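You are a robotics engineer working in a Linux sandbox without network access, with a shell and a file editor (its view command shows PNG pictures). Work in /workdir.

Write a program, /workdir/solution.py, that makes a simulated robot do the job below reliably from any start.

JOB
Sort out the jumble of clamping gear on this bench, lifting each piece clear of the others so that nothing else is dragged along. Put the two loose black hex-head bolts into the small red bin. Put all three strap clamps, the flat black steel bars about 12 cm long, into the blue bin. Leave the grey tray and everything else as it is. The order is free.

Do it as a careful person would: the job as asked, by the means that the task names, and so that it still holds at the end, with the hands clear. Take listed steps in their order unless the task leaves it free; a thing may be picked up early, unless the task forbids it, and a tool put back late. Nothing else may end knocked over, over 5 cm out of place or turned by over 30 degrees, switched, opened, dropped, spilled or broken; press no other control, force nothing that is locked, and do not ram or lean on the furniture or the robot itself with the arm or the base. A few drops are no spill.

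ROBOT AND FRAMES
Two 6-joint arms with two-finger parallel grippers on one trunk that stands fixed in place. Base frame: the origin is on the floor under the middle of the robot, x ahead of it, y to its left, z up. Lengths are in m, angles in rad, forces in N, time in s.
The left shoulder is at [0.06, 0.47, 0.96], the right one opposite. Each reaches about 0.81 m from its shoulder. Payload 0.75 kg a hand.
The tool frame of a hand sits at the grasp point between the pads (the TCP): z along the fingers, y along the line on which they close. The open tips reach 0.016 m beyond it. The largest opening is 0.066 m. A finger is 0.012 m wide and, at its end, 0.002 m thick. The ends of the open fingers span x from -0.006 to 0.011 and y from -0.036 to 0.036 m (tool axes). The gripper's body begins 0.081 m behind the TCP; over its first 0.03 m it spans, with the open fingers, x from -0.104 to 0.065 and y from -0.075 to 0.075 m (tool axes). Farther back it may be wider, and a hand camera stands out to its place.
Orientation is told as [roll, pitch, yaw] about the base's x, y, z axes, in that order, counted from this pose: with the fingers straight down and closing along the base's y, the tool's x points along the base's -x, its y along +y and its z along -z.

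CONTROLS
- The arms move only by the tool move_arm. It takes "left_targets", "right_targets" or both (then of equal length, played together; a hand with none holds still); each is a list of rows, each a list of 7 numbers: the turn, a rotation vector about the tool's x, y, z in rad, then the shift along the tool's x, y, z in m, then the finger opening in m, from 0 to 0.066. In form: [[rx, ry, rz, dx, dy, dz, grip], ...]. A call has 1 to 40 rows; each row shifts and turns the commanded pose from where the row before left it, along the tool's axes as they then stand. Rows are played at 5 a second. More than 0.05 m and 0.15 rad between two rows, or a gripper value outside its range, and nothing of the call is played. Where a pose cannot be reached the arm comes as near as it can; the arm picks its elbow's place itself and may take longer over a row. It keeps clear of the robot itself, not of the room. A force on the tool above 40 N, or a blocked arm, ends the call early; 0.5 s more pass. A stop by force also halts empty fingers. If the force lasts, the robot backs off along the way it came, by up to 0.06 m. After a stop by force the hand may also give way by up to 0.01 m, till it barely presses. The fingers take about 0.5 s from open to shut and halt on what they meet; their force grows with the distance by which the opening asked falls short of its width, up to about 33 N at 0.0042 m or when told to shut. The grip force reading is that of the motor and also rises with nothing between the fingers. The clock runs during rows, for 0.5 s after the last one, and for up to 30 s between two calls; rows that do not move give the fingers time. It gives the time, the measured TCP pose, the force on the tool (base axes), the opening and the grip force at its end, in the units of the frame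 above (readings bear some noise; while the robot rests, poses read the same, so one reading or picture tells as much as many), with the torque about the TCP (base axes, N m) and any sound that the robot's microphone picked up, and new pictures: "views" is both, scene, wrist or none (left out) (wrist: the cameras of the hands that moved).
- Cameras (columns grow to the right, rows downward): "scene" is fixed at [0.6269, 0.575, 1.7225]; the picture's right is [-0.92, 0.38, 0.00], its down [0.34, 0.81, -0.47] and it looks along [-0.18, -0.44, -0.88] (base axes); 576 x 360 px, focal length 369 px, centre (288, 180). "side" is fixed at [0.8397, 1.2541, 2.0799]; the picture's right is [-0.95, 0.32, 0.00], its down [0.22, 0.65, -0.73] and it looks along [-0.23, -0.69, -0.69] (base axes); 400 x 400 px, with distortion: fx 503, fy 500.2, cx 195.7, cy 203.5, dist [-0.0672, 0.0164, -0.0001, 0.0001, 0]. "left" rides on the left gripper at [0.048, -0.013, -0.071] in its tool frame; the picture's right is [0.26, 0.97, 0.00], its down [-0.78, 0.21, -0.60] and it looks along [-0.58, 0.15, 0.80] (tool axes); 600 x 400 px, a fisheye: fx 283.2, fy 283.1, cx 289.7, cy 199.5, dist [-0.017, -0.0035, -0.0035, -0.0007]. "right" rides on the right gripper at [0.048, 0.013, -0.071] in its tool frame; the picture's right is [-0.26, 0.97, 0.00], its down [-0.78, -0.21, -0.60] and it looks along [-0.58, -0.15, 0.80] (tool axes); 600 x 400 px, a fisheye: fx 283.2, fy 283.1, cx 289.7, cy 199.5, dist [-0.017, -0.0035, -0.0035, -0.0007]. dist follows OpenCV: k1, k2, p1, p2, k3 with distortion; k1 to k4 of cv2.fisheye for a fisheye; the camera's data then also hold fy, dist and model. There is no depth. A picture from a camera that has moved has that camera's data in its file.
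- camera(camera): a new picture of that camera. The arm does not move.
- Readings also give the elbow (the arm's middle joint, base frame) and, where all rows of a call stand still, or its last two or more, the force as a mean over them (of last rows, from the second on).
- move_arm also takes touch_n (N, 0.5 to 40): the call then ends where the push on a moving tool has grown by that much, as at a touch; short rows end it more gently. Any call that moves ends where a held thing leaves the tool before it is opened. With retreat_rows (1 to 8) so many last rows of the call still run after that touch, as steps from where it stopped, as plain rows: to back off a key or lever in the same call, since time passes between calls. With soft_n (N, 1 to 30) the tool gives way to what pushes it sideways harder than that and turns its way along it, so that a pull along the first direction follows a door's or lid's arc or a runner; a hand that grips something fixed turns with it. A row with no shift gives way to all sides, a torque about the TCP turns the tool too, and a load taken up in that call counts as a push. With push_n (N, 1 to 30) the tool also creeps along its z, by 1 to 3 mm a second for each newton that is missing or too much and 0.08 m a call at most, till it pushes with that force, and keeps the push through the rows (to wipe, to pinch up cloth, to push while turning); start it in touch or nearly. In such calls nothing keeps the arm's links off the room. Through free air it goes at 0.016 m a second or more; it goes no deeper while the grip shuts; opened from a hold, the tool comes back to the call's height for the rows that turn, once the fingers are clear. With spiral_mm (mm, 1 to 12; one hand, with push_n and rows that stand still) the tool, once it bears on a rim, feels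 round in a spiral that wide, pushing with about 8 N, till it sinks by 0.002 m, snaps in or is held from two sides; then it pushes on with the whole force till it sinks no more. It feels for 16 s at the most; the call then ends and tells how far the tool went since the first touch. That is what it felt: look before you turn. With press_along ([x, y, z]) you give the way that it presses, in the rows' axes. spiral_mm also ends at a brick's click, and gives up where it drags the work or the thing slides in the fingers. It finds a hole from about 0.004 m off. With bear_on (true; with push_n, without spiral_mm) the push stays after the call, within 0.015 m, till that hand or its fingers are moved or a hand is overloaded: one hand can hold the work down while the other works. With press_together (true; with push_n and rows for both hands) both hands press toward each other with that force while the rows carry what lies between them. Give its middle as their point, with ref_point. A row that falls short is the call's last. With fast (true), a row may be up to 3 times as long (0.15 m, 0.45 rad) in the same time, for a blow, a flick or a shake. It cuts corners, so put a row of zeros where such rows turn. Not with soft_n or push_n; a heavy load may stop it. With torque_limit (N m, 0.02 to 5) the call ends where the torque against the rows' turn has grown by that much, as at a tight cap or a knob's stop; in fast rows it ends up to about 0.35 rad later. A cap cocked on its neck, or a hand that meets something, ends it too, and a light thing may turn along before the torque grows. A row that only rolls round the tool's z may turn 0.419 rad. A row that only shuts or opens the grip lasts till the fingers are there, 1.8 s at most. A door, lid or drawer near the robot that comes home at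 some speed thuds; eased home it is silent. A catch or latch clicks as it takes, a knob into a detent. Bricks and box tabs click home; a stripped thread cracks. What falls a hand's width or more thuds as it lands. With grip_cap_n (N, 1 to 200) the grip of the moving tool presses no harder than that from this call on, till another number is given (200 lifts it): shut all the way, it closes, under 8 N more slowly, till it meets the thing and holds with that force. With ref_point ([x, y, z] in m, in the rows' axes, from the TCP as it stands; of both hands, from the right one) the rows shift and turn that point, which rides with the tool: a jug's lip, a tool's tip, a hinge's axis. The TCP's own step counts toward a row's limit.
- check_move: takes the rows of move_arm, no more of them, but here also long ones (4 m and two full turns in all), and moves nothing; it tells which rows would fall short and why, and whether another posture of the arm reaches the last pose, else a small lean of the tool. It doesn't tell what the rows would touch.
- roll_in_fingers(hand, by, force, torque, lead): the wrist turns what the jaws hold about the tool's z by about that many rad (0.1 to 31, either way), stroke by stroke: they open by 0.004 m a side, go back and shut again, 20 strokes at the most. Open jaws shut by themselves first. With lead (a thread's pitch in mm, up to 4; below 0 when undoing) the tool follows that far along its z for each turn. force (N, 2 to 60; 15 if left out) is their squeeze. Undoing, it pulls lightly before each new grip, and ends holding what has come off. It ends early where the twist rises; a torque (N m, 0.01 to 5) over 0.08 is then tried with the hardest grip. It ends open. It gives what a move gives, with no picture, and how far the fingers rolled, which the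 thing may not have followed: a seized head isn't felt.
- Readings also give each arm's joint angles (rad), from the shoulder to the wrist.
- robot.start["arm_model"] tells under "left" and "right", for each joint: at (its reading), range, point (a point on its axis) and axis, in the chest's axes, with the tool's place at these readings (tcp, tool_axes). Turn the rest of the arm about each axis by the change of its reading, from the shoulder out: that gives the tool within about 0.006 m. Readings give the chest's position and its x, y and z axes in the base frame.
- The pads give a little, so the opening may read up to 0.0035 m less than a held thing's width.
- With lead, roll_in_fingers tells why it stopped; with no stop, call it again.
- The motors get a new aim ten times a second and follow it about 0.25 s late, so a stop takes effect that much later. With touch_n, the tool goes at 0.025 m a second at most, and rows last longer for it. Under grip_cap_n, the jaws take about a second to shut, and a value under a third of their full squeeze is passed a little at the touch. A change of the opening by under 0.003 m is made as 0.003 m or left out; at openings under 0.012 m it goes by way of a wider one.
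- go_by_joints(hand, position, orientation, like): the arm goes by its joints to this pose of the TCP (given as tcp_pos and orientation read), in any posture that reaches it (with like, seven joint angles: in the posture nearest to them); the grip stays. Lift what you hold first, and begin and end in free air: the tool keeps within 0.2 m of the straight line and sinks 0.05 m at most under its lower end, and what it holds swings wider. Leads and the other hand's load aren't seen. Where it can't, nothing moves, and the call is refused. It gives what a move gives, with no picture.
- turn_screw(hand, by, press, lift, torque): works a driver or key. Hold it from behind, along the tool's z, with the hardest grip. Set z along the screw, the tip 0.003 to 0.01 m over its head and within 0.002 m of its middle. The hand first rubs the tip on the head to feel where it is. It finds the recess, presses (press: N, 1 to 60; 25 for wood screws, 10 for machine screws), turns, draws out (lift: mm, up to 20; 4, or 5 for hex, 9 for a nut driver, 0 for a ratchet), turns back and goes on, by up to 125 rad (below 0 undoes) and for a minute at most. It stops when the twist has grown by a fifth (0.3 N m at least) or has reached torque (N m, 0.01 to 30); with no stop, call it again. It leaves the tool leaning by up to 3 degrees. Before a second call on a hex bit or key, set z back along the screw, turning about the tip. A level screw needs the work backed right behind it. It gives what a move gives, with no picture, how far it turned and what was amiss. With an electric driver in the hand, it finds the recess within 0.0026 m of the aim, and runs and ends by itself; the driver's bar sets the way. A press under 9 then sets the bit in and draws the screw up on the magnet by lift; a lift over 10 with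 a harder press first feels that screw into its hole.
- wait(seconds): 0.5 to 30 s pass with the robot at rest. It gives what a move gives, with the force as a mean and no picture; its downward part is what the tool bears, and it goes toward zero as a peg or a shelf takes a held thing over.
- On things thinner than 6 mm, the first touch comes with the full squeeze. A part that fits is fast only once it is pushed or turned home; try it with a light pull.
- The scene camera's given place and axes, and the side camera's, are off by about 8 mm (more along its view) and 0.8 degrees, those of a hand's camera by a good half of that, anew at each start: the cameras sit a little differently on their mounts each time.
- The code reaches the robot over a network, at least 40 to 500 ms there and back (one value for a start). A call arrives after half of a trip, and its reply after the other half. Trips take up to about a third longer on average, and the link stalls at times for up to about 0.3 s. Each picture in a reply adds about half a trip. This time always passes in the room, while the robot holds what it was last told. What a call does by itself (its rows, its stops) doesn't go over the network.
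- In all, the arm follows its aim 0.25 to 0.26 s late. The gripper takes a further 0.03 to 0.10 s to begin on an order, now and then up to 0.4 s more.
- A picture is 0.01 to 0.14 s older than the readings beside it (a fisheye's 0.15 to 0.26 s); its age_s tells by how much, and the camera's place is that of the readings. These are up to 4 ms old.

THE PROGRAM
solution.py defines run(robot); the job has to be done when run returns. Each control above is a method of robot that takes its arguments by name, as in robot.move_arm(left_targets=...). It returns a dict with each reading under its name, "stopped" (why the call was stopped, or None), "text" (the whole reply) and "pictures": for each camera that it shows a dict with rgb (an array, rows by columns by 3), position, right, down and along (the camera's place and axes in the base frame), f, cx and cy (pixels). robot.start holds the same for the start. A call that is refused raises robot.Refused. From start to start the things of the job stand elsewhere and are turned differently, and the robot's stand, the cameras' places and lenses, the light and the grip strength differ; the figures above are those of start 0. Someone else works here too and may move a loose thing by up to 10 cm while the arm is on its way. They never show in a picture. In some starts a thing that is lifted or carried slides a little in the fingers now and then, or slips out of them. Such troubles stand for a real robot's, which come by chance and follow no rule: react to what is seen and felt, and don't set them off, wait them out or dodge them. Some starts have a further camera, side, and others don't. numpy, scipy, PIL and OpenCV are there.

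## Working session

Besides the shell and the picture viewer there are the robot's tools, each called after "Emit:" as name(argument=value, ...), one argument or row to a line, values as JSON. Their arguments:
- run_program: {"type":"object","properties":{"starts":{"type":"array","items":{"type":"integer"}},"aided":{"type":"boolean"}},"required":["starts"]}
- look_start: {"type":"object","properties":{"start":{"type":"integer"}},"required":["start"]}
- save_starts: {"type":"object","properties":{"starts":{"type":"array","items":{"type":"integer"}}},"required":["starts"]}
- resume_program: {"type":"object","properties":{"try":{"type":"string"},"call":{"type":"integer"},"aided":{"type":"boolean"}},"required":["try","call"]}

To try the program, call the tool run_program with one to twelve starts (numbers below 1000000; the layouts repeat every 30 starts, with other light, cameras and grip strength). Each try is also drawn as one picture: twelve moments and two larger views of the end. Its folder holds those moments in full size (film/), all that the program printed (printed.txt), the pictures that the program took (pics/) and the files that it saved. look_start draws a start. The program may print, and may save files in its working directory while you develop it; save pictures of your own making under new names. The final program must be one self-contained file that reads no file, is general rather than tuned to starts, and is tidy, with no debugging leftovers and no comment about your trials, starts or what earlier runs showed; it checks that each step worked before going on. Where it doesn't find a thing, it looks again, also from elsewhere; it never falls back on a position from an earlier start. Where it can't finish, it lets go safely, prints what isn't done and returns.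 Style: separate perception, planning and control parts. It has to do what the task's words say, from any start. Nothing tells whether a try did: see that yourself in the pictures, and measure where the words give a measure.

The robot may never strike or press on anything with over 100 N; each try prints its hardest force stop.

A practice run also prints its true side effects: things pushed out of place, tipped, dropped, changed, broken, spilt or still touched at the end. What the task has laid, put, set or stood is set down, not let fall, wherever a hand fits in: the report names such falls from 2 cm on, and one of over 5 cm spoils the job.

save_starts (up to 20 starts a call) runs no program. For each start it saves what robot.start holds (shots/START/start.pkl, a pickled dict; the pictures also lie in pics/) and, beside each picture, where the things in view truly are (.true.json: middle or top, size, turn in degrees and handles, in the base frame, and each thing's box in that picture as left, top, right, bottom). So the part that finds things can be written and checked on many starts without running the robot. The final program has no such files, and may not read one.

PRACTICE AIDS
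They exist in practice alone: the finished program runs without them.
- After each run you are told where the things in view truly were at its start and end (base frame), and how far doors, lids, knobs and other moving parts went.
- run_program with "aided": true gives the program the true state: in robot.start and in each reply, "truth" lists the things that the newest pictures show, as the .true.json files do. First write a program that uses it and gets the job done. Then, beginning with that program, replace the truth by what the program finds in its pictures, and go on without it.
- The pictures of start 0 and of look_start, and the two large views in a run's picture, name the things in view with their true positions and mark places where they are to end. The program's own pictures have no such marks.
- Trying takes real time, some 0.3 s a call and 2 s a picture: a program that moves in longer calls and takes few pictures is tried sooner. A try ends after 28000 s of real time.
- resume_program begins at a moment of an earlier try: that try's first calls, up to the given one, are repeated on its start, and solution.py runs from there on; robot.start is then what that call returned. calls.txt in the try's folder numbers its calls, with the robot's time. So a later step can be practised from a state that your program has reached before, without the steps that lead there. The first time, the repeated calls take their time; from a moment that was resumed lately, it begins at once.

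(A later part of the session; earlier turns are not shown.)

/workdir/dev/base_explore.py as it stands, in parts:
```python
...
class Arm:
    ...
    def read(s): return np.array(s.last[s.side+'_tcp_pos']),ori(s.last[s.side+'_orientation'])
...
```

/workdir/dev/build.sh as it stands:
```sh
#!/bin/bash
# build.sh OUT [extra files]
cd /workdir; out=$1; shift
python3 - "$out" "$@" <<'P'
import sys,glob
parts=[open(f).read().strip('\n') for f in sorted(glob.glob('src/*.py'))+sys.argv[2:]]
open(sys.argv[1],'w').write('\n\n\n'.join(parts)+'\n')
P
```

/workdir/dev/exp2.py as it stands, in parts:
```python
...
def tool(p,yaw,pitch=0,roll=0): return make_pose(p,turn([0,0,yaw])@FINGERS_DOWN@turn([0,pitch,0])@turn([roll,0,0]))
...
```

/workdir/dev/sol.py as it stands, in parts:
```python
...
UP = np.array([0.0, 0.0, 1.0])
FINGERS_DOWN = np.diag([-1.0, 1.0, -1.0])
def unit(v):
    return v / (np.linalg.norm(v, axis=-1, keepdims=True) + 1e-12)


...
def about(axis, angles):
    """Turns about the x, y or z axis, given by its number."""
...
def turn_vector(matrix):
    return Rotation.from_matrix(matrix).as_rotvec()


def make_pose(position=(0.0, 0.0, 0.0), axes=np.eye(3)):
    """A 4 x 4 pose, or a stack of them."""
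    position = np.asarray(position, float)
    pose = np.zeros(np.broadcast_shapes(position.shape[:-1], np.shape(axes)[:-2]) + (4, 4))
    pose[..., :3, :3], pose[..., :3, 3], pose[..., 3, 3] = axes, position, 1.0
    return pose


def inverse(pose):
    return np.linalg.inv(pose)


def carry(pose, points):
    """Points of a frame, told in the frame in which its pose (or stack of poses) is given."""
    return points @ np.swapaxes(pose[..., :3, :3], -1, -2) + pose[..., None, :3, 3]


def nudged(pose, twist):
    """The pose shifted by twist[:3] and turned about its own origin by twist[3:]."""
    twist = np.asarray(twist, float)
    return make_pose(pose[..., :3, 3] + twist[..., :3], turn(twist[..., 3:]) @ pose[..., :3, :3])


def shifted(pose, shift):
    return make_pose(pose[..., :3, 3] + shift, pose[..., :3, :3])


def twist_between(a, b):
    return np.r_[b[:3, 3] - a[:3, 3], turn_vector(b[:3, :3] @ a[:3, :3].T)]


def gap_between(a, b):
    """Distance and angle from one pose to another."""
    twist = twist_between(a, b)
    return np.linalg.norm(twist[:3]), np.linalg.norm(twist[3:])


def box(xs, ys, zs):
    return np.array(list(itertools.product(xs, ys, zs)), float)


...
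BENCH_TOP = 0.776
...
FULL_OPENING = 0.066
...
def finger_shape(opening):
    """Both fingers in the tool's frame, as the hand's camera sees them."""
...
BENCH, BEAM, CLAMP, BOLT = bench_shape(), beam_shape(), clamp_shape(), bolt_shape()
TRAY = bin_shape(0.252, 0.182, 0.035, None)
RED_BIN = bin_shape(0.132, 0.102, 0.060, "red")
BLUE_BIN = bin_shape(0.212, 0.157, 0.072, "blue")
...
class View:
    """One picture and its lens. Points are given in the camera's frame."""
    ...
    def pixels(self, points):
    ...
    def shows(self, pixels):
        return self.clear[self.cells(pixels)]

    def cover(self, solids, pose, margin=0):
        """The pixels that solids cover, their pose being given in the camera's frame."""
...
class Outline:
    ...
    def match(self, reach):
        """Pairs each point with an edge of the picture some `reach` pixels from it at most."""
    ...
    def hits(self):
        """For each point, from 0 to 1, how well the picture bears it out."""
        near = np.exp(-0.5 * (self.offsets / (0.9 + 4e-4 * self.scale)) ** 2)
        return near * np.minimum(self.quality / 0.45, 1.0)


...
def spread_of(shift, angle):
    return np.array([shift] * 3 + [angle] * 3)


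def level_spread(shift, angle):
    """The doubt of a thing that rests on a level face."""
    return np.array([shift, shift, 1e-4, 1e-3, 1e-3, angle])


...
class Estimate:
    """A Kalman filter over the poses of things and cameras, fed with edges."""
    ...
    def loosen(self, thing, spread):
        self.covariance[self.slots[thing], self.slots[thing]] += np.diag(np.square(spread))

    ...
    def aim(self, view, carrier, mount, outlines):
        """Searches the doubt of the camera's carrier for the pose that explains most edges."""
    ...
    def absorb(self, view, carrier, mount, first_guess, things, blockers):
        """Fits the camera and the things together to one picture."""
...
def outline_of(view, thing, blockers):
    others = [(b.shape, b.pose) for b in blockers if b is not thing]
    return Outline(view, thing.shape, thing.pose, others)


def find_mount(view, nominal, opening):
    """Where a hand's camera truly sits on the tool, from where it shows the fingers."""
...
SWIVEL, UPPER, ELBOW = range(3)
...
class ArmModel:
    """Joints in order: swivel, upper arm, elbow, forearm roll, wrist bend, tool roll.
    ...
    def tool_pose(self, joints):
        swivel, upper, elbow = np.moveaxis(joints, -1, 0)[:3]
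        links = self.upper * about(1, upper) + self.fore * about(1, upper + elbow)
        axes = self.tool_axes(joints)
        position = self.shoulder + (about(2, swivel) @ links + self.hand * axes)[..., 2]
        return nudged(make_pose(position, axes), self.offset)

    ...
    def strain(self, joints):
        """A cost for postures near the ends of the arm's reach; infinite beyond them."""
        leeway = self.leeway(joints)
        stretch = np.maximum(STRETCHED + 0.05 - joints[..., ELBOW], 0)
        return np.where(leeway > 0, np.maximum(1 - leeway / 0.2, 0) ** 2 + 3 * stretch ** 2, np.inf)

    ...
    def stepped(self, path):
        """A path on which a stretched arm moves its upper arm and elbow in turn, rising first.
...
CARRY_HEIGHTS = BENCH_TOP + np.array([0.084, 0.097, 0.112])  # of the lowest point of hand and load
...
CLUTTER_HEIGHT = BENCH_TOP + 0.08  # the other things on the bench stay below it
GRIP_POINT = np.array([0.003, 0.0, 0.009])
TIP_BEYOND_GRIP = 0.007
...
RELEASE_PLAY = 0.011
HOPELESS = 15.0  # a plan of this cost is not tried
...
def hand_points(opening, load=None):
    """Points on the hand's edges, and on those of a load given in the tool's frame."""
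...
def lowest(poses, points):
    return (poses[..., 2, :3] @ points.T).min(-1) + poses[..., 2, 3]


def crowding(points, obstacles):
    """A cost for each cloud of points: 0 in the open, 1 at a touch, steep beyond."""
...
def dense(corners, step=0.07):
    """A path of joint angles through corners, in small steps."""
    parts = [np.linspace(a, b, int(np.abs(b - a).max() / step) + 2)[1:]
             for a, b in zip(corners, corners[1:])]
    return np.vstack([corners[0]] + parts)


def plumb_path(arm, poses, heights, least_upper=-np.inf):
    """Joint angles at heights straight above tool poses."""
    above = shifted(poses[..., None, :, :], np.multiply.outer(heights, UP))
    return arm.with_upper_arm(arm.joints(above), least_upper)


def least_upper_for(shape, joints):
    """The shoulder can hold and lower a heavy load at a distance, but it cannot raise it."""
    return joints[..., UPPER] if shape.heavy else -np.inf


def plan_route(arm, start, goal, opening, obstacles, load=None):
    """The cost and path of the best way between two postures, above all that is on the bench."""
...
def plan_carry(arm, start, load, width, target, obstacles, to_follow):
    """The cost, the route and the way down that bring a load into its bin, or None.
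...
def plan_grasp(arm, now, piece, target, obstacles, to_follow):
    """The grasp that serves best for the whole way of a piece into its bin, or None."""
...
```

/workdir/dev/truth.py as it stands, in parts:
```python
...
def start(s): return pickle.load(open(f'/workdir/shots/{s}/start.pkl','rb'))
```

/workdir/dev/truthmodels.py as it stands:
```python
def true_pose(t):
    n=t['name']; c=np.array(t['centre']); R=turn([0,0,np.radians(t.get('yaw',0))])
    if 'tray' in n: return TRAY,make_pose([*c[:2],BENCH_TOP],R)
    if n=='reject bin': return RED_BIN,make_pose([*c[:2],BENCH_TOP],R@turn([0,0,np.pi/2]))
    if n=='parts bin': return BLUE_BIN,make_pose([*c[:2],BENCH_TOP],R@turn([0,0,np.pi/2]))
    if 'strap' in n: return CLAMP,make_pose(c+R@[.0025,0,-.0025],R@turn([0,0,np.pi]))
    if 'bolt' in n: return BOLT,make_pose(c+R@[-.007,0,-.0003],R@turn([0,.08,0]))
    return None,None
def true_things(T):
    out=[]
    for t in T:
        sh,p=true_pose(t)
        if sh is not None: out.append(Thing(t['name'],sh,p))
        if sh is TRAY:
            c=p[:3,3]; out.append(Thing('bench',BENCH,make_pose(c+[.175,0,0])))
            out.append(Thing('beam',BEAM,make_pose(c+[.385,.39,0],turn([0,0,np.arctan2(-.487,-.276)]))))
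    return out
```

```bash
cd /workdir; cat > src/70_control.py <<'E'
# --------------------------------------------------------------------------------------
# Control
# --------------------------------------------------------------------------------------

BRISK, GENTLE = 0.03, 0.007  # the tool's way in one row
JOINT_PACE = np.array([0.045, 0.035, 0.06, 0.1, 0.1, 0.12])
JOINT_STIFFNESS = np.array([np.inf, 265.0, 227.0, 78.0, 37.0, 10.0])
JOINT_FRICTION = np.array([0.003, 0.011, 0.009, 0.005, 0.007, 0.005])  # as the lag that it causes
CLAMP_WEIGHT = 6.4
MOST_ROWS = 40


class Stopped(Exception):
    """The robot ended a move early."""


class Hand:
    """Moves one soft arm along paths of joint angles, aiming ahead by what it will lag."""

    def __init__(self, robot, side):
        self.robot, self.side = robot, side
        self.arm, self.motors = ArmModel(robot.start, side), ArmModel(robot.start, side)
        self.opening, self.load = FULL_OPENING, None
        self.take_readings(robot.start)
        self.aim_at_reading()

    @property
    def pose(self):
        return nudged(self.reading, self.arm.offset)

    def take_readings(self, reply):
        axes = Rotation.from_euler("xyz", reply[self.side + "_orientation"]).as_matrix()
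        self.reading = make_pose(reply[self.side + "_tcp_pos"], axes @ FINGERS_DOWN)
        self.joints = self.motors.joints(self.reading)
        self.width = reply[self.side + "_gripper_width"]

    def aim_at_reading(self):
        self.aim, self.heading, self.bias = self.joints, np.zeros(6), np.zeros(6)

    def picture(self):
        return self.robot.camera(camera=self.side)["pictures"][self.side]

    def lag(self, joints):
        """How far the joints come to rest from their aim, by the way in which each last moved."""
        poses = self.motors.tool_pose(joints + np.vstack([np.zeros(6), 1e-3 * np.eye(6)]))
        falling, rising = -JOINT_FRICTION, JOINT_FRICTION.copy()
        palm = carry(poses[0], -0.1 * UP[None])[0]
        rising[UPPER] = 0.06 * np.linalg.norm((palm - self.motors.shoulder)[:2])
        lag = (falling * (1 + self.heading) + rising * (1 - self.heading)) / 2 + self.bias
        if self.load and self.load.shape.heavy:
            levers = (poses[1:, 2, 3] - poses[0, 2, 3]) / 1e-3
            lag -= 0.6 * CLAMP_WEIGHT * levers / JOINT_STIFFNESS
        return lag

    def paced(self, path, pace):
        """The postures to pass, one a row."""
        path = dense([self.joints, *path])
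        ways = np.linalg.norm(np.diff(self.motors.tool_pose(path)[:, :3, 3], axis=0), axis=1)
        spans = np.maximum((np.abs(np.diff(path, axis=0)) / JOINT_PACE).max(1), ways / pace)
        times = np.r_[0, np.cumsum(spans)]
        ticks = np.linspace(0, times[-1], int(times[-1]) + 2)
        return self.arm.stepped(np.stack([np.interp(ticks, times, angles) for angles in path.T], 1))

    def follow(self, path, pace=BRISK, may_touch=False):
        """Moves along the path and tells by how much the tool misses its end."""
        postures, rows = self.paced(path, pace), []
        for step, joints in zip(np.diff(postures, axis=0), postures[1:]):
            self.heading = np.clip(self.heading + step / 0.0015, -1, 1)
            for resting, moving in ((UPPER, ELBOW), (ELBOW, UPPER)):
                if abs(step[resting]) < 0.03 * abs(step[moving]) > 3e-4:
                    self.heading[resting] = 0.3 * self.heading[moving]
            rows += self.rows_to(joints - self.lag(joints))
        self.play(rows + [np.zeros(6)])
        if not may_touch:
            self.bias = np.clip(self.bias + self.joints - postures[-1], -0.05, 0.05)
        return self.reading[:3, 3] - self.motors.tool_pose(postures[-1])[:3, 3]

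    def rows_to(self, aim):
        shift, angle = gap_between(*self.motors.tool_pose(np.array([self.aim, aim])))
        count = int(max(shift / 0.04, angle / 0.14)) + 1
        poses, self.aim = self.motors.tool_pose(np.linspace(self.aim, aim, count + 1)), aim
        return [np.r_[turn_vector(step[:3, :3]), step[:3, 3]] for step in inverse(poses[:-1]) @ poses[1:]]

    def settle(self, joints, tolerance):
        """Goes to a nearby posture, and corrects until the readings are there."""
        for _ in range(3):
            if np.linalg.norm(self.follow([joints], GENTLE)) < tolerance:
                break

    def grip(self, opening):
        self.opening = min(opening, FULL_OPENING)
        self.play(np.zeros((3, 6)))

    def play(self, rows):
        for first in range(0, len(rows), MOST_ROWS):
            targets = [[*map(float, row), float(self.opening)] for row in rows[first:first + MOST_ROWS]]
            reply = self.robot.move_arm(**{self.side + "_targets": targets})
            self.take_readings(reply)
            if reply["stopped"] or "out of reach" in reply["text"]:
                self.aim_at_reading()
                raise Stopped(reply["stopped"] or "out of reach")
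E
python3 - <<'P'
s=open('/workdir/src/65_plan.py').read()
s+='''

def plan_look(arm, now, camera, spots, obstacles, earlier):
    """A route to a posture from which the camera sees most of the spots anew, or None."""
    centre = spots.mean(0)
    bearing = np.arctan2(*(centre - arm.shoulder)[1::-1])
    swing, pitch, spin, distance = np.array(list(itertools.product(
        (-0.5, 0.0, 0.5), (0.0, 0.25, 0.5, 0.75), (-0.8, -0.4, 0.0, 0.4, 0.8), (0.19, 0.24, 0.3, 0.4)))).T
    axes = about(2, bearing + swing) @ about(1, -pitch) @ about(2, spin) @ FINGERS_DOWN
    poses = make_pose(centre, axes) @ make_pose(-camera.mount[:3, 3] - distance[:, None] * BEST_SIGHT)
    joints, points, eyes = arm.joints(poses), hand_points(FULL_OPENING), poses @ camera.mount
    shown = camera.view.shows(camera.view.pixels(carry(inverse(eyes), spots))).mean(1)
    costs = (arm.strain(joints) + crowding(carry(poses, points[::3]), obstacles) + 5 * (1 - shown)
             + 5 * distance + 2 * pitch ** 2 + 0.05 * np.abs(joints - now).sum(-1))
    for eye in earlier:
        costs += 3 * np.exp(-((eyes[:, :3, 3] - eye) ** 2).sum(1) / 0.08 ** 2)
    heights = carry(poses, points)[..., 2]
    costs[(heights.min(1) < CARRY_HEIGHTS[1]) | (heights.max(1) > CEILING)] = np.inf
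    for i in np.argsort(costs)[:6]:
        if costs[i] < HOPELESS:
            cost, route = plan_route(arm, now, joints[i], FULL_OPENING, obstacles)
            if cost < HOPELESS / 2:
                return route
    return None
'''
s=s.replace("GRIP_POINT =","CEILING = BENCH_TOP + 0.4  # the tapping arm's bars run above it\nBEST_SIGHT = unit(np.array([-0.32, 0.0, 0.95]))  # from a hand's camera, clear of the fingers\nGRIP_POINT =",1)
open('/workdir/src/65_plan.py','w').write(s)
P
cat > src/50_scene.py <<'E'
# --------------------------------------------------------------------------------------
# Perception: the scene, kept up to date picture by picture
# --------------------------------------------------------------------------------------

class HandCamera(Thing):
    """A camera that rides on a tool. Its pose is the true pose of that tool."""

    def __init__(self, side, picture, reading, opening):
        super().__init__(side)
        self.view, self.reading = View(picture), reading
        self.mount, _ = find_mount(self.view, inverse(reading) @ self.view.given_pose, opening)
        self.mask(self.view, opening, None)

    def mask(self, view, opening, load):
        to_camera = inverse(self.mount)
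        view.clear = view.lens_area & ~view.cover(finger_shape(opening).solids, to_camera, 4)
        if load:
            view.clear &= ~view.cover(load.shape.solids, to_camera @ load.pose, 6)


class Scene:
    def __init__(self):
        self.estimate, self.things = Estimate(), []

    def all(self, shape):
        return [thing for thing in self.things if thing.shape is shape]

    def obstacles(self, but=None):
        return [thing for thing in self.things if thing.shape.solids and thing is not but]

    def add(self, thing, pose, spread):
        self.estimate.place(thing, pose, spread)
        if thing not in self.things:
            self.things.append(thing)

    def see_from_hand(self, camera, picture, reading, opening, load, watched=()):
        """Takes in a picture, and tells the twist from the tool's reading to its true pose."""
        view = View(picture)
        if camera.pose is None:
            self.estimate.place(camera, reading, spread_of(0.006, 0.05))
        shift, angle = gap_between(camera.reading, reading)
        travel = min(shift + 0.1 * angle, 0.3)
        self.estimate.loosen(camera, spread_of(0.001 + 0.01 * travel, 0.005 + 0.06 * travel))
        camera.pose, camera.reading = nudged(reading, twist_between(camera.reading, camera.pose)), reading
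        camera.mask(view, opening, load)
        view.pose = camera.pose @ camera.mount
        things = self.things
        guess = self.estimate.aim(view, camera, camera.mount, [outline_of(view, t, things) for t in things])
        self.estimate.absorb(view, camera, camera.mount, guess, things, things)
        self.view = view
        return twist_between(reading, camera.pose)
E
cat > src/80_job.py <<'E'
# --------------------------------------------------------------------------------------
# The job
# --------------------------------------------------------------------------------------

class Worker:
    """One arm with its camera, and the steps that it can take."""

    def __init__(self, robot, side, scene):
        self.hand, self.scene = Hand(robot, side), scene
        self.arm = self.hand.arm
        picture = robot.start["pictures"][side]
        self.camera = HandCamera(side, picture, self.hand.reading, self.hand.width)
        self.look(picture=picture)

    def look(self, watched=(), picture=None):
        hand = self.hand
        self.arm.offset = self.scene.see_from_hand(
            self.camera, picture or hand.picture(), hand.reading, hand.width, hand.load, watched)

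    def travel(self, joints):
        cost, route = plan_route(self.arm, self.hand.joints, joints, self.hand.opening, self.scene.obstacles())
        if cost < HOPELESS:
            self.hand.follow(route)
        return cost < HOPELESS

    def view(self, spots, earlier):
        route = plan_look(self.arm, self.hand.joints, self.camera, spots, self.scene.obstacles(), earlier)
        if route is not None:
            self.hand.opening = FULL_OPENING
            self.hand.follow(route)
            earlier.append((self.hand.pose @ self.camera.mount)[:3, 3])
        return route is not None

    def park(self):
        place = self.arm.shoulder * (1, 0.8, 0) + (0.24, 0.0, BENCH_TOP + 0.16)
        self.travel(self.arm.joints(make_pose(place, FINGERS_DOWN)))

    def pick(self, piece, grasp):
        hand, arm, planned_for = self.hand, self.arm, piece.pose
        tips = lowest(piece.pose @ grasp.pose, hand_points(grasp.opening))
        hand.opening = FULL_OPENING
        if not self.travel(plumb_path(arm, piece.pose @ grasp.pose, [CARRY_HEIGHTS[0] - tips])[0]):
            return False
        self.look([piece])
        hover = carry(piece.pose, piece.shape.corners)[:, 2].max() + 0.012 - tips
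        hand.opening = grasp.opening
        for _ in range(4):
            hand.settle(plumb_path(arm, piece.pose @ grasp.pose, [hover])[0], 0.0015)
            self.look([piece])
            miss = (inverse(shifted(piece.pose @ grasp.pose, hover * UP)) @ hand.pose)[:3, 3]
            if np.linalg.norm(miss) < 0.003 and abs(miss[1]) < max(grasp.play / 3, 0.0008):
                break
        way = plumb_path(arm, piece.pose @ grasp.pose, np.linspace(hover, 0, 4)[1:])
        miss = hand.follow(way, GENTLE, may_touch=True)
        self.look()
        hand.grip(0.0)
        hand.load = grasp.load
        self.scene.things.remove(piece)
        hand.follow(plumb_path(arm, hand.pose, np.linspace(0.01, 0.05, 5), least_upper_for(piece.shape, hand.joints)), GENTLE)
        return True

    def deliver(self, piece, target, to_follow):
        hand, arm = self.hand, self.arm
        for _ in range(7):
            self.look([target])
            plan = plan_carry(arm, hand.joints, hand.load, hand.width, target, self.scene.obstacles(), to_follow)
            if plan is None:
                return False
            _, route, way = plan
            if np.less(gap_between(hand.pose, arm.tool_pose(way[0])), (0.015, 0.15)).all():
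                break
            poses = arm.tool_pose(route)
            outside = (np.abs(carry(inverse(target.pose) @ poses @ hand.load.pose, piece.shape.corners)[..., :2])
                       - target.shape.half).max(-1).min(-1)
            gate = np.argmax(outside < 0.025)
            hand.follow(route[:gate] if gap_between(poses[0], poses[gate])[0] > 0.07 else route)
        hand.follow(way[1:-1], GENTLE)
        end = arm.tool_pose(way[-1])
        for height in np.arange(0.004, -0.03, -0.004):
            step = plumb_path(arm, end, [height], least_upper_for(piece.shape, hand.joints))
            if hand.follow(step, GENTLE, may_touch=True)[2] > 0.0045:
                break
        hand.follow([hand.joints], GENTLE, may_touch=True)
        pose = hand.pose @ hand.load.pose
        self.scene.add(piece, make_pose([*pose[:2, 3], piece.pose[2, 3]], about(2, np.arctan2(pose[1, 0], pose[0, 0]))), level_spread(0.003, 0.05))
        hand.grip(hand.width + RELEASE_PLAY)
        hand.load = None
        hand.follow(way[-2::-1], 2 * GENTLE)
        hand.grip(FULL_OPENING)
        self.look([piece])
        return True
E
cat > dev/aid1.py <<'E'
import pickle,time
LOG=[]; OUT=open('out.txt','w')
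def P(*a): print(*a,file=OUT,flush=True)
I=lambda v:(np.asarray(v)*1e3).round().astype(int)
_f=Hand.follow
def follow(s,path,pace=BRISK,may_touch=False):
    q0=s.joints
    try: m=_f(s,path,pace,may_touch)
    except Stopped as e: P('STOP',e,s.joints.round(2)); raise
    P(' ',s.side[0],'t%.0f'%s.t,'dq',I(path[-1]-q0),'e',I(s.joints-path[-1]),'b',I(s.bias),'mm',I(m),'F',s.F,'w',s.width); return m
Hand.follow=follow
_t=Hand.take_readings
def tr(s,r): _t(s,r); s.F=round(np.linalg.norm(r[s.side+'_contact_force'])); s.t=r['t']
Hand.take_readings=tr
def pic(s):
    s.reply=r=s.robot.camera(camera=s.side); return r['pictures'][s.side]
Hand.picture=pic
_l=Worker.look
def look(s,watched=(),picture=None):
    _l(s,watched,picture); v=s.scene.view; h=s.hand; r=getattr(h,'reply',h.robot.start)
    sup=[(t.name[:5],len(x),round(float(x.mean()),2)) for t in s.scene.things for x in [outline_of(v,t,s.scene.things).match(1.5).hits()] if len(x)>10]
    P('look',len(LOG),I(h.pose[:3,3]),I(s.arm.offset),' '.join('%s:%d:%.2f'%x for x in sup))
    if h.load:
        t=min((t for t in r['truth'] if 'strap' in t['name'] or 'bolt' in t['name']),key=lambda t:np.linalg.norm(t['centre']-h.pose[:3,3])); P('   held',I(t['centre']),t['yaw'],t['tilt'],t['foot_top_z'],'mine',I((h.pose@h.load.pose)[:3,3]),I(lowest(h.pose@h.load.pose,h.load.shape.corners)))
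    LOG.append(dict(pic=r['pictures'][h.side],truth=r['truth'],pose=h.pose,mount=s.camera.mount,width=h.width,reading=h.reading,side=h.side,load=h.load and (h.load.name,h.load.pose),things=[(t.name,t.pose) for t in s.scene.things]))
Worker.look=look
def run(robot):
    try: run2(robot)
    finally: pickle.dump(LOG,open('log.pkl','wb'))
def run2(robot):
    scene=Scene(); T=true_things(robot.start['truth'])
    for t in T: scene.add(t,t.pose,level_spread(.001,.005))
    L,R=(Worker(robot,s,scene) for s in ('left','right'))
    R.park()
    for w,shape,bs in ((L,CLAMP,BLUE_BIN),(R,BOLT,RED_BIN)):
        tray=scene.all(TRAY)[0]; w.view(carry(tray.pose,box(np.linspace(-.11,.11,6),np.linspace(-.07,.07,4),[.02])),[]); w.look()
        target=scene.all(bs)[0]
        Ps=sorted(scene.all(shape),key=lambda t:-np.linalg.norm(t.pose[:3,3]-w.arm.shoulder))
        for k,p in enumerate(Ps):
            n=len(Ps)-1-k; g=plan_grasp(w.arm,w.hand.joints,p,target,scene.obstacles(p),n)
            P('PIECE',p.name,I(p.pose[:3,3]),g and (round(g.cost,1),g.opening,g.play,I(carry(g.pose,GRIP_POINT[None])[0])))
            assert w.pick(p,g); P('deliver'); assert w.deliver(p,target,n)
        w.park()
E
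dev/build.sh solution.py dev/truthmodels.py dev/aid1.py; dev/build.sh dev/sol.py; python3 -c "import solution"
```

```text
(no output)
```

Emit:
run_program(
  starts=[0],
  aided=true,
)

```text
start 0: the program ran to its end; ended at 253 s after 148 calls; force stops 0; side effects: tap2 holder is still touched; strap shown was dropped, not set down; report tray was to be left alone; strap clamp was let fall 10 cm into its place; picture: runs/008_start0/film.png
truly, at the start (base frame, m): long hex bolt middle [0.425, -0.085, 0.791], turned -120.0 degrees; reject bin middle [0.435, -0.23, 0.806], turned -171.0 degrees; long hex bolt middle [0.488, -0.08, 0.791], turned -70.0 degrees; strap clamp middle [0.474, 0.097, 0.799], turned 180.0 degrees; parts bin middle [0.64, 0.284, 0.812], turned -160.0 degrees; strap clamp middle [0.425, 0.024, 0.799], turned -90.0 degrees; strap clamp middle [0.488, 0.024, 0.799], turned -90.0 degrees; report tray middle [0.455, -0.01, 0.793], turned -90.0 degrees; first bench front tapping arm elbow middle [0.559, -0.105, 1.24], turned to -0.0 degrees (shut -64.0, open 236.0); first bench front tapping arm gas spring rod middle [0.504, -0.016, 1.283], turned to -0.0 degrees (shut -80.0, open 80.0); first bench front tapping arm lower bar middle [0.343, 0.0, 1.335], turned to -0.0 degrees (shut 9.0, open -56.0); empty tap holder middle [0.445, 0.39, 0.813], turned 180.0 degrees; empty tap holder middle [0.04, 0.149, 1.273], turned -180.0 degrees; first bench front tapping arm gas spring middle [0.413, 0.029, 1.385], slid to -0.0 (shut -0.12, open 0.12); first bench front tapping arm housing middle [0.707, 0.145, 1.095], turned to 0.0 degrees (shut -110.0, open 110.0); first bench front tapping arm chuck middle [0.04,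 0.149, 1.31], turned to -0.0 degrees (shut 0.0, open 360.0)
truly, at the end (base frame, m): long hex bolt middle [0.462, -0.093, 0.809], turned 18.0 degrees; reject bin middle [0.435, -0.231, 0.806], turned -171.0 degrees; long hex bolt middle [0.429, -0.252, 0.792], turned -158.0 degrees; strap clamp middle [0.492, 0.114, 0.789], turned -180.0 degrees; parts bin middle [0.64, 0.284, 0.812], turned -160.0 degrees; strap clamp middle [0.591, 0.304, 0.799], turned -69.0 degrees; strap clamp middle [0.633, 0.314, 0.799], turned -69.0 degrees; empty tap holder middle [0.445, 0.39, 0.813], turned 180.0 degrees; setting block middle [0.675, -0.34, 0.802], turned -132.0 degrees; first bench left drawer middle [0.5, 0.216, 0.602], slid to 0.0 (shut 0.0, open 0.38); first bench right drawer middle [0.5, -0.216, 0.602], slid to 0.0 (shut 0.0, open 0.38); shop rag middle [0.667, -0.209, 0.789], its own corners [[0.706, -0.14, 0.787], [0.62, -0.192, 0.777], [0.695, -0.28, 0.777], [0.611, -0.197, 0.777]], 40% lying open; report tray middle [0.469, 0.015, 0.793], turned -93.0 degrees; first bench rear tapping arm housing middle [0.67, -0.57, 1.095], turned to 0.0 degrees (shut -110.0, open 110.0)
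truly, parts that move: first bench front tapping arm elbow turns from -64 (shut) to 236 (open) degrees: -0 at the start, -0 to -0 on the way, -0 at the end; first bench front tapping arm gas spring rod turns from -80 (shut) to 80 (open) degrees: -0 at the start, -0 to -0 on the way, -0 at the end; first bench front tapping arm lower bar turns from 9 (shut) to -56 (open) degrees: -0 at the start, -0 to -0 on the way, -0 at the end; first bench front tapping arm gas spring slides from -120 (shut) to 120 (open) mm: -0 at the start, -0 to -0 on the way, -0 at the end; first bench front tapping arm housing turns from -110 (shut) to 110 (open) degrees: 0 at the start, 0 to 0 on the way, 0 at the end; first bench front tapping arm chuck turns from 0 (shut) to 360 (open) degrees: -0 at the start, -0 to -0 on the way, -0 at the end; first bench left drawer slides from 0 (shut) to 380 (open) mm: 0 at the start, 0 to 0 on the way, 0 at the end; first bench right drawer slides from 0 (shut) to 380 (open) mm: 0 at the start, 0 to 0 on the way, 0 at the end
```

```bash
cd /workdir; cut -c1-175 runs/008_start0/out.txt | tr -s ' ' | head -130
```

```text
look 0 [ 320 155 1035] [ 2 -2 0 14 -33 20] long :54:0.86 rejec:118:0.82 strap:74:0.68 parts:212:0.82 strap:66:0.84 repor:129:0.87 bench:126:0.84
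look 1 [ 333 -141 1033] [ 7 -3 -1 -75 -72 41] long :62:0.82 rejec:239:0.80 long :28:0.86 strap:54:0.76 strap:107:0.73 strap:11:0.49 repor:144:0.93 bench:195:0.70
 r t5 dq [-576 -465 900 102 -403 -577] e [ -7 4 3 17 -6 -16] b [ -7 4 3 17 -6 -16] mm [ 0 1 -1] F 15 w 0.0659
 l t8 dq [ 15 376 -245 -47 -379 527] e [-1 3 -8 0 8 -2] b [-1 3 -8 0 8 -2] mm [ 0 -1 1] F 20 w 0.0659
look 2 [407 42 943] [ 0 -4 1 10 -27 17] long :55:0.90 rejec:78:0.81 long :48:0.92 strap:55:0.57 parts:73:0.93 strap:96:0.87 strap:96:0.77 repor:125:0.91 bench:159:0.70
PIECE strap clamp [488 21 796] (np.float64(0.4), np.float64(0.044), np.float64(0.012), array([0, 0, 6]))
 l t14 dq [ 134 278 -251 -174 -77 -1842] e [ 2 0 -12 -6 8 1] b [ 1 4 -20 -6 16 -1] mm [ 1 -1 4] F 8 w 0.0659
look 3 [487 26 879] [ -1 -4 -1 17 -18 16] long :52:0.91 long :37:0.84 strap:82:0.74 parts:28:0.94 strap:78:0.75 strap:60:0.65 repor:101:0.88 bench:42:0.64
 l t16 dq [ -1 22 65 -4 -92 21] e [ 2 4 23 -6 -19 7] b [ 3 7 3 -12 -3 6] mm [-2 3 -9] F 7 w 0.044
 l t18 dq [ -2 -4 -23 6 19 -7] e [ -3 -1 -10 14 11 -8] b [ 0 6 -7 2 8 -2] mm [0 0 3] F 9 w 0.044
 l t19 dq [ 3 1 10 -14 -11 8] e [-3 -1 3 1 -7 -1] b [-3 5 -4 2 1 -3] mm [-1 -2 0] F 5 w 0.044
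look 4 [486 25 848] [ -2 -4 -1 15 -17 13] long :41:0.87 long :18:0.86 strap:55:0.77 strap:54:0.78 strap:60:0.67 repor:69:0.86 bench:21:0.38
 l t21 dq [ 3 53 27 -10 -74 20] e [ 2 -2 8 -9 -6 3] b [-3 5 -4 2 1 -3] mm [ 0 1 -1] F 5 w 0.044
look 5 [486 27 809] [ -2 -5 -1 13 -16 12] long :17:0.86 strap:48:0.83 strap:48:0.71 strap:53:0.63 repor:45:0.88 bench:11:0.14
 l t25 dq [ 0 0 -187 35 257 -70] e [ 5 2 7 1 -3 2] b [ 1 7 3 3 -2 -1] mm [ 1 3 -4] F 14 w 0.0196
deliver
look 6 [488 31 855] [ -1 -5 -1 17 -20 15] long :31:0.84 strap:57:0.82 repor:63:0.87 bench:24:0.47
 held [488 28 845] -89.0 4 [0.822, 0.869] mine [488 26 841] 820
 l t28 dq [ 197 0 -225 -35 271 15] e [ 0 6 -6 -10 11 -1] b [ 2 13 -3 -7 9 -2] mm [-2 -1 -1] F 12 w 0.0196
look 7 [554 118 921] [ -1 -3 -2 29 -15 23] long :33:0.90 strap:42:0.59 parts:45:0.82 strap:88:0.76 repor:81:0.92 bench:49:0.80
 held [554 116 911] -82.0 3 [0.887, 0.934] mine [554 114 906] 885
 l t32 dq [ 395 0 107 -104 0 175] e [ 0 4 20 -6 -18 7] b [ 2 17 17 -13 -9 5] mm [-1 -1 -8] F 23 w 0.0196
look 8 [626 319 884] [-1 -2 -2 38 -1 18] strap:53:0.74 parts:69:0.87 repor:66:0.66 bench:40:0.87
 held [626 316 874] -69.0 7 [0.852, 0.896] mine [626 313 870] 851
 l t34 dq [ 0 0 86 -7 -102 32] e [ 0 -3 -23 2 16 -3] b [ 2 14 -5 -10 6 2] mm [2 0 8] F 4 w 0.0196
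 l t36 dq [ 0 0 178 -31 -215 89] e [ 1 -4 6 -2 -8 0] b [ 2 14 -5 -10 6 2] mm [1 0 0] F 11 w 0.0196
 l t37 dq [-1 6 3 -1 -7 7] e [ 0 -6 16 -1 -13 1] b [ 2 14 -5 -10 6 2] mm [-1 0 -1] F 7 w 0.0196
 l t38 dq [ 0 12 -14 -1 5 3] e [ 0 -7 7 -1 -2 0] b [ 2 14 -5 -10 6 2] mm [0 0 2] F 27 w 0.0196
 l t39 dq [ 0 14 -5 -1 -5 3] e [ 0 -5 -5 -2 -6 -1] b [ 2 14 -5 -10 6 2] mm [ 4 -1 5] F 4 w 0.02
 l t40 dq [0 0 0 0 0 0] e [ 0 1 -2 -7 -7 8] b [ 2 14 -5 -10 6 2] mm [ 2 -1 1] F 6 w 0.0196
 l t44 dq [ 1 -8 -270 57 375 -157] e [ 0 -6 3 3 -4 -1] b [ 2 8 -2 -7 2 2] mm [1 0 2] F 12 w 0.0307
look 9 [628 319 896] [-1 -3 -3 40 2 17] strap:53:0.74 parts:112:0.84 strap:20:0.67 repor:75:0.70 bench:53:0.75 strap:70:0.69
PIECE strap clamp [425 22 796] (np.float64(0.1), np.float64(0.044), np.float64(0.012), array([0, 0, 6]))
 l t51 dq [-681 -173 371 167 -324 -245] e [-3 -2 10 7 -6 -5] b [-2 6 8 0 -3 -3] mm [-1 1 -2] F 15 w 0.0659
look 10 [424 26 875] [ -1 -4 0 15 -18 14] strap:50:0.71 strap:60:0.76 repor:89:0.92 bench:45:0.71
 l t53 dq [ 3 58 -8 -6 -21 7] e [ 2 -8 -6 -6 -1 9] b [ 0 -1 1 -6 -4 6] mm [ 2 -2 7] F 18 w 0.0437
 l t54 dq [-2 8 6 6 1 -9] e [ 2 0 10 6 2 -6] b [ 2 -2 11 0 -3 0] mm [-1 4 -3] F 5 w 0.0437
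 l t56 dq [ -2 0 -10 -6 -2 6] e [ -3 8 -21 0 1 1] b [ -1 6 -10 1 -1 1] mm [ 2 -5 2] F 21 w 0.0437
look 11 [427 22 848] [ -1 -4 -1 14 -19 15] strap:35:0.62 strap:70:0.66 repor:73:0.89 bench:26:0.69
 l t57 dq [ 3 -6 18 0 2 -1] e [ 2 -4 15 -8 0 2] b [ 1 2 4 -8 -1 3] mm [-3 2 -2] F 25 w 0.0437
 l t58 dq [ -2 4 -15 8 0 -2] e [ 2 -2 -3 8 4 -4] b [2 1 1 0 3 0] mm [2 1 2] F 22 w 0.0437
 l t59 dq [-2 2 3 -8 -4 4] e [ -4 1 8 -3 -10 1] b [-2 1 9 -3 -8 1] mm [-2 -2 -2] F 6 w 0.0437
look 12 [423 25 843] [ -1 -4 0 14 -20 14] strap:31:0.64 strap:70:0.72 repor:71:0.84 bench:21:0.69
 l t60 dq [ 4 1 -10 2 13 -2] e [ 1 2 -12 6 14 -2] b [-1 4 -3 3 7 -2] mm [1 1 2] F 10 w 0.0437
 l t61 dq [ -1 -2 12 -6 -14 2] e [ 1 3 -5 -7 1 4] b [ 0 7 -8 -4 8 3] mm [ 0 -1 0] F 23 w 0.0437
look 13 [425 25 846] [ -1 -3 -1 14 -21 15] strap:34:0.61 strap:70:0.68 repor:71:0.86 bench:23:0.69
 l t64 dq [ -1 45 35 -2 -77 14] e [ 1 0 -1 9 -5 -5] b [ 0 7 -8 -4 8 3] mm [2 1 0] F 8 w 0.0437
look 14 [427 27 811] [ -1 -3 0 13 -21 13] strap:33:0.60 strap:58:0.57 repor:50:0.90
 l t68 dq [ 0 0 -181 21 256 -53] e [-3 0 15 9 -9 -4] b [-3 6 7 5 -1 -2] mm [-2 2 -5] F 16 w 0.0196
deliver
look 15 [426 28 856] [ 0 -4 -1 15 -24 15] repor:58:0.92 bench:17:0.80
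 held [425 27 844] -90.0 5 [0.82, 0.868] mine [425 24 841] 819
 l t71 dq [ 337 0 -229 -33 285 86] e [ 4 7 -15 -13 9 1] b [ 1 14 -8 -8 8 0] mm [ 1 -1 1] F 22 w 0.0196
look 16 [543 170 925] [ 0 -2 -2 29 -18 24] strap:44:0.89 parts:45:0.81 repor:56:0.95 bench:22:0.54 strap:37:0.80
 held [542 169 913] -78.0 7 [0.888, 0.938] mine [542 166 910] 888
 l t74 dq [259 0 87 -7 -31 -58] e [ 1 1 33 -4 -24 12] b [ 2 15 25 -13 -16 12] mm [ -2 0 -10] F 24 w 0.0196
look 17 [589 306 889] [-1 -2 -1 37 -9 16] strap:51:0.83 parts:49:0.83 repor:66:0.69 bench:28:0.83 strap:45:0.70
 held [588 304 877] -60.0 11 [0.849, 0.905] mine [589 302 875] 849
 l t77 dq [ 9 0 -21 -26 11 165] e [ 1 -1 -18 1 10 -12] b [ 2 14 7 -12 -6 0] mm [2 0 6] F 18 w 0.0196
look 18 [594 305 902] [ 0 -3 -1 40 -6 18] strap:45:0.80 parts:50:0.83 repor:59:0.70 bench:42:0.86 strap:45:0.64
 held [593 304 890] -68.0 9 [0.865, 0.915] mine [594 300 888] 865
 l t79 dq [ 1 0 136 -8 -146 50] e [-1 0 1 -1 2 4] b [ 2 14 8 -13 -3 4] mm [-1 0 0] F 18 w 0.0196
 l t81 dq [ 1 0 157 -16 -219 58] e [ 0 -4 -6 2 -3 2] b [ 2 14 8 -13 -3 4] mm [3 0 4] F 11 w 0.0196
 l t83 dq [ 0 4 19 -4 -18 4] e [ 0 -4 2 1 -5 5] b [ 2 14 8 -13 -3 4] mm [1 0 1] F 6 w 0.0196
 l t84 dq [ 0 10 1 -2 -3 -2] e [ 0 -7 2 0 -2 -1] b [ 2 14 8 -13 -3 4] mm [1 0 3] F 5 w 0.0196
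 l t85 dq [ 0 14 0 -1 -7 4] e [ 1 -13 1 0 -2 -4] b [ 2 14 8 -13 -3 4] mm [2 0 7] F 10 w 0.0196
 l t86 dq [0 0 0 0 0 0] e [ 0 0 -1 0 1 0] b [ 2 14 8 -13 -3 4] mm [0 0 0] F 6 w 0.0196
 l t89 dq [ 0 0 -294 29 396 -107] e [ 0 2 -24 8 15 -5] b [ 2 15 -16 -5 12 -1] mm [2 1 6] F 11 w 0.0307
look 19 [594 307 903] [ 0 -2 -2 39 -5 19] strap:44:0.82 parts:98:0.83 repor:55:0.72 bench:57:0.78 strap:47:0.53 strap:70:0.51
PIECE strap clamp [472 98 796] (np.float64(0.7), np.float64(0.044), np.float64(0.012), array([0, 0, 6]))
 l t108 dq [-607 -243 557 498 -594 4369] e [ -1 -25 23 7 -18 2] b [ 1 -10 7 1 -6 1] mm [-1 1 7] F 9 w 0.0659
look 20 [465 95 886] [ 0 -6 2 4 -27 5] rejec:110:0.76 long :54:0.89 strap:70:0.73 repor:159:0.83 bench:58:0.73
 l t111 dq [ 2 88 -20 11 -3 -28] e [-2 8 -5 0 -1 -8] b [-1 -2 2 2 -7 -7] mm [ 0 -2 -3] F 17 w 0.0437
 l t112 dq [ 2 -8 5 0 1 8] e [-1 2 6 -2 -1 5] b [-2 0 8 0 -9 -2] mm [-2 1 -3] F 21 w 0.0437
 l t113 dq [ 1 -2 -6 2 1 -5] e [ 0 -1 -7 -2 12 -4] b [-2 0 1 -2 3 -6] mm [0 0 2] F 8 w 0.0437
look 21 [466 99 847] [ 0 -6 2 5 -27 2] rejec:22:0.73 long :54:0.88 strap:70:0.70 repor:139:0.86 bench:27:0.56
 l t115 dq [ -1 56 30 19 -89 -26] e [ 2 2 -2 0 -3 2] b [-2 0 1 -2 3 -6] mm [ 1 0 -1] F 7 w 0.0437
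look 22 [467 97 810] [ 0 -7 2 5 -27 1] long :51:0.86 strap:62:0.66 repor:86:0.84 bench:15:0.55
 l t124 dq [ 0 0 -196 -52 309 98] e [ 2 2 4 -3 -2 13] b [ 1 2 5 -4 1 8] mm [ 0 1 -3] F 20 w 0.0237
deliver
look 23 [468 101 856] [ 0 -5 1 12 -31 5] long :16:0.47 long :54:0.54 repor:86:0.57 bench:23:0.63
 held [474 101 845] -180.0 8 [0.821, 0.869] mine [473 102 842] 818
 l t126 dq [ 62 0 -245 -32 239 115] e [ 0 -2 5 -2 -9 -11] b [ 0 0 11 -7 -8 -3] mm [ 0 -1 0] F 8 w 0.0
look 24 [499 114 927] [ 1 -5 2 12 -31 14] long :27:0.26 rejec:125:0.70 long :56:0.43 parts:38:0.93 repor:66:0.33 bench:81:0.62 strap:13:0.68
 held [492 117 789] -179.0 90 [0.779, 0.799] mine [503 116 913] 888
 l t130 dq [ 293 120 -84 40 -277 -113] e [ 1 -14 -8 0 -2 5] b [ 2 -14 3 -7 -10 2] mm [ 3 -1 12] F 12 w 0.0
look 25 [646 230 909] [ 0 -5 2 14 -24 12] parts:79:0.84 bench:108:0.83 strap:74:0.81 strap:77:0.53
 held [633 314 799] -69.0 0 [0.779, 0.819] mine [653 231 896] 871
 l t133 dq [ -2 39 78 17 -96 -38] e [ 2 6 -3 -3 -4 0] b [ 4 -8 0 -10 -14 2] mm [ 1 0 -3] F 7 w 0.0
 l t135 dq [ -2 47 46 20 -89 -30] e [-6 -2 7 6 -1 -5] b [ 4 -8 0 -10 -14 2] mm [-2 -2 -1] F 8 w 0.0
 l t136 dq [ 6 7 -5 -4 -7 2] e [ -6 4 -10 -2 12 2] b [ 4 -8 0 -10 -14 2] mm [-2 -3 0] F 23 w 0.0
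 l t137 dq [ 6 2 12 4 -20 -5] e [-4 7 -3 5 3 -8] b [ 4 -8 0 -10 -14 2] mm [-1 -1 -3] F 6 w 0.0
 l t138 dq [ 4 0 3 -4 -9 6] e [-5 0 4 4 3 -5] b [ 4 -8 0 -10 -14 2] mm [-2 -1 -2] F 5 w 0.0
 l t139 dq [ 5 5 -1 -2 -12 2] e [-4 8 -8 1 16 -1] b [ 4 -8 0 -10 -14 2] mm [-2 -1 -3] F 24 w 0.0
 l t140 dq [ 4 0 5 0 -18 0] e [-4 5 -4 -9 5 7] b [ 4 -8 0 -10 -14 2] mm [-2 -3 -2] F 5 w 0.0
 l t141 dq [ 4 0 9 12 -17 -12] e [-4 6 -8 3 9 -4] b [ 4 -8 0 -10 -14 2] mm [-1 -2 -1] F 8 w 0.0
 l t142 dq [ 4 1 9 -1 -16 1] e [-4 -2 -5 6 7 -6] b [ 4 -8 0 -10 -14 2] mm [ 0 -2 3] F 8 w 0.0
 l t143 dq [ 4 8 6 -4 -14 3] e [-2 -7 -9 -5 15 13] b [ 4 -8 0 -10 -14 2] mm [ 0 -2 6] F 20 w 0.0
 l t144 dq [0 0 0 0 0 0] e [ 0 2 -6 -3 6 5] b [ 4 -8 0 -10 -14 2] mm [0 0 0] F 8 w 0.0
 l t149 dq [ 5 -128 -99 -36 222 63] e [ -2 18 -18 -8 31 5] b [ 2 10 -19 -17 18 7] mm [-4 0 -7] F 8 w 0.0111
look 26 [641 230 894] [ 0 -4 2 15 -24 11] parts:120:0.87 repor:56:0.27 bench:94:0.86 strap:71:0.76 strap:36:0.40 strap:70:0.19
 l t159 dq [ 115 -1081 1415 -266 -4 -2580] e [ 3 -12 27 2 -28 -2] b [ 5 -2 8 -15 -10 5] mm [-2 2 -4] F 13 w 0.0659
 r t164 dq [ 623 726 -1014 -167 21 338] e [ 7 -1 -6 -23 10 15] b [ 0 3 -3 -5 4 -1] mm [ 0 -1 2] F 21 w 0.0659
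look 27 [389 -43 952] [ 4 1 0 -77 -75 53] long :54:0.18 rejec:185:0.78 long :57:0.34 parts:70:0.82 repor:173:0.22 bench:159:0.67 beam:19:0.35
PIECE long hex bolt [485 -73 791] (np.float64(1.2), np.float64(0.039), np.float64(0.012), array([5, 0, 3]))
 r t171 dq [ -117 374 -423 -141 225 -1625] e [-3 -4 5 6 -6 3] b [-3 -1 2 1 -2 2] mm [0 0 1] F 9 w 0.0659
look 28 [478 -74 890] [ -3 2 11 -72 -57 65] long :29:0.26 long :63:0.41 parts:38:0.70 repor:187:0.31 bench:88:0.50 strap:14:0.52
 r t174 dq [ 0 74 48 -30 -119 39] e [ -1 13 -13 -2 17 0] b [ -4 12 -11 -1 16 3] mm [-1 -2 -4] F 19 w 0.0389
 r t175 dq [ 1 -13 13 2 -17 0] e [ 2 4 9 2 -18 -1] b [-2 16 -2 1 -2 1] mm [-1 1 -5] F 21 w 0.0389
 r t176 dq [-2 -4 -9 -2 18 1] e [ 0 -12 -2 4 7 -1] b [-2 4 -3 4 5 0] mm [0 1 7] F 9 w 0.0389
look 29 [485 -73 842] [ -2 2 11 -75 -51 67] long :23:0.41 long :58:0.31 repor:90:0.31 bench:58:0.65
 r t177 dq [ 2 2 21 -8 -22 9] e [-1 0 5 -1 -9 2] b [-3 4 2 3 -4 2] mm [ 1 0 -1] F 16 w 0.0389
 r t178 dq [ 1 0 -5 1 9 -2] e [ 3 -4 -2 -2 6 -3] b [-1 0 0 1 2 -1] mm [-1 1 3] F 24 w 0.0389
 r t180 dq [-3 4 2 2 -6 3] e [ 0 1 -5 3 1 1] b [ 0 1 -5 4 3 -1] mm [0 1 1] F 6 w 0.0389
look 30 [483 -72 836] [ -3 3 12 -76 -49 68] long :23:0.41 long :63:0.26 repor:77:0.28 bench:55:0.64
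 r t182 dq [ -1 47 30 -11 -74 19] e [ -2 -9 -1 -12 -8 -2] b [ 0 1 -5 4 3 -1] mm [5 0 6] F 11 w 0.0389
look 31 [488 -73 807] [ -3 3 12 -75 -52 67] long :19:0.14 long :59:0.31 repor:34:0.49 bench:48:0.20
 r t186 dq [ 0 -66 -44 9 106 -28] e [-2 7 -1 8 4 -9] b [-2 8 -6 12 7 -9] mm [-1 -1 -4] F 9 w 0.0148
deliver
look 32 [485 -74 851] [ -3 3 12 -76 -50 70] long :38:0.12 repor:89:0.28 bench:68:0.70
 held [495 -78 837] -71.0 3 [0.824, 0.85] mine [487 -74 841] 829
 r t190 dq [ 0 -108 5 7 164 -39] e [ 0 -2 17 -6 -13 8] b [-2 6 12 6 -6 -1] mm [ 0 -1 -4] F 19 w 0.0148
look 33 [470 -94 906] [ -1 2 13 -73 -54 69] long :24:0.22 rejec:73:0.59 repor:91:0.30 bench:94:0.61
 held [478 -98 892] -72.0 6 [0.877, 0.907] mine [472 -94 896] 884
 r t197 dq [-365 -193 465 384 55 1120] e [ 0 -3 -12 5 6 -1] b [-2 4 -1 11 0 -1] mm [2 2 4] F 12 w 0.0148
look 34 [ 439 -253 874] [ 2 -2 0 -112 -37 77] long :51:0.10 rejec:125:0.82 repor:26:0.45 bench:47:0.54
 held [ 436 -257 866] -160.0 15 [0.848, 0.884] mine [ 438 -253 864] 851
 r t199 dq [ -2 10 75 25 -106 -19] e [ 0 -1 0 1 -3 -1] b [-2 3 -1 12 -2 -3] mm [1 1 0] F 6 w 0.0148
 r t201 dq [ 0 73 27 3 -95 -17] e [ 1 -1 0 -1 -2 -3] b [-2 3 -1 12 -2 -3] mm [0 1 0] F 7 w 0.0148
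 r t202 dq [-1 8 2 1 -6 1] e [ 0 -4 4 0 -3 -4] b [-2 3 -1 12 -2 -3] mm [0 0 1] F 8 w 0.0148
```

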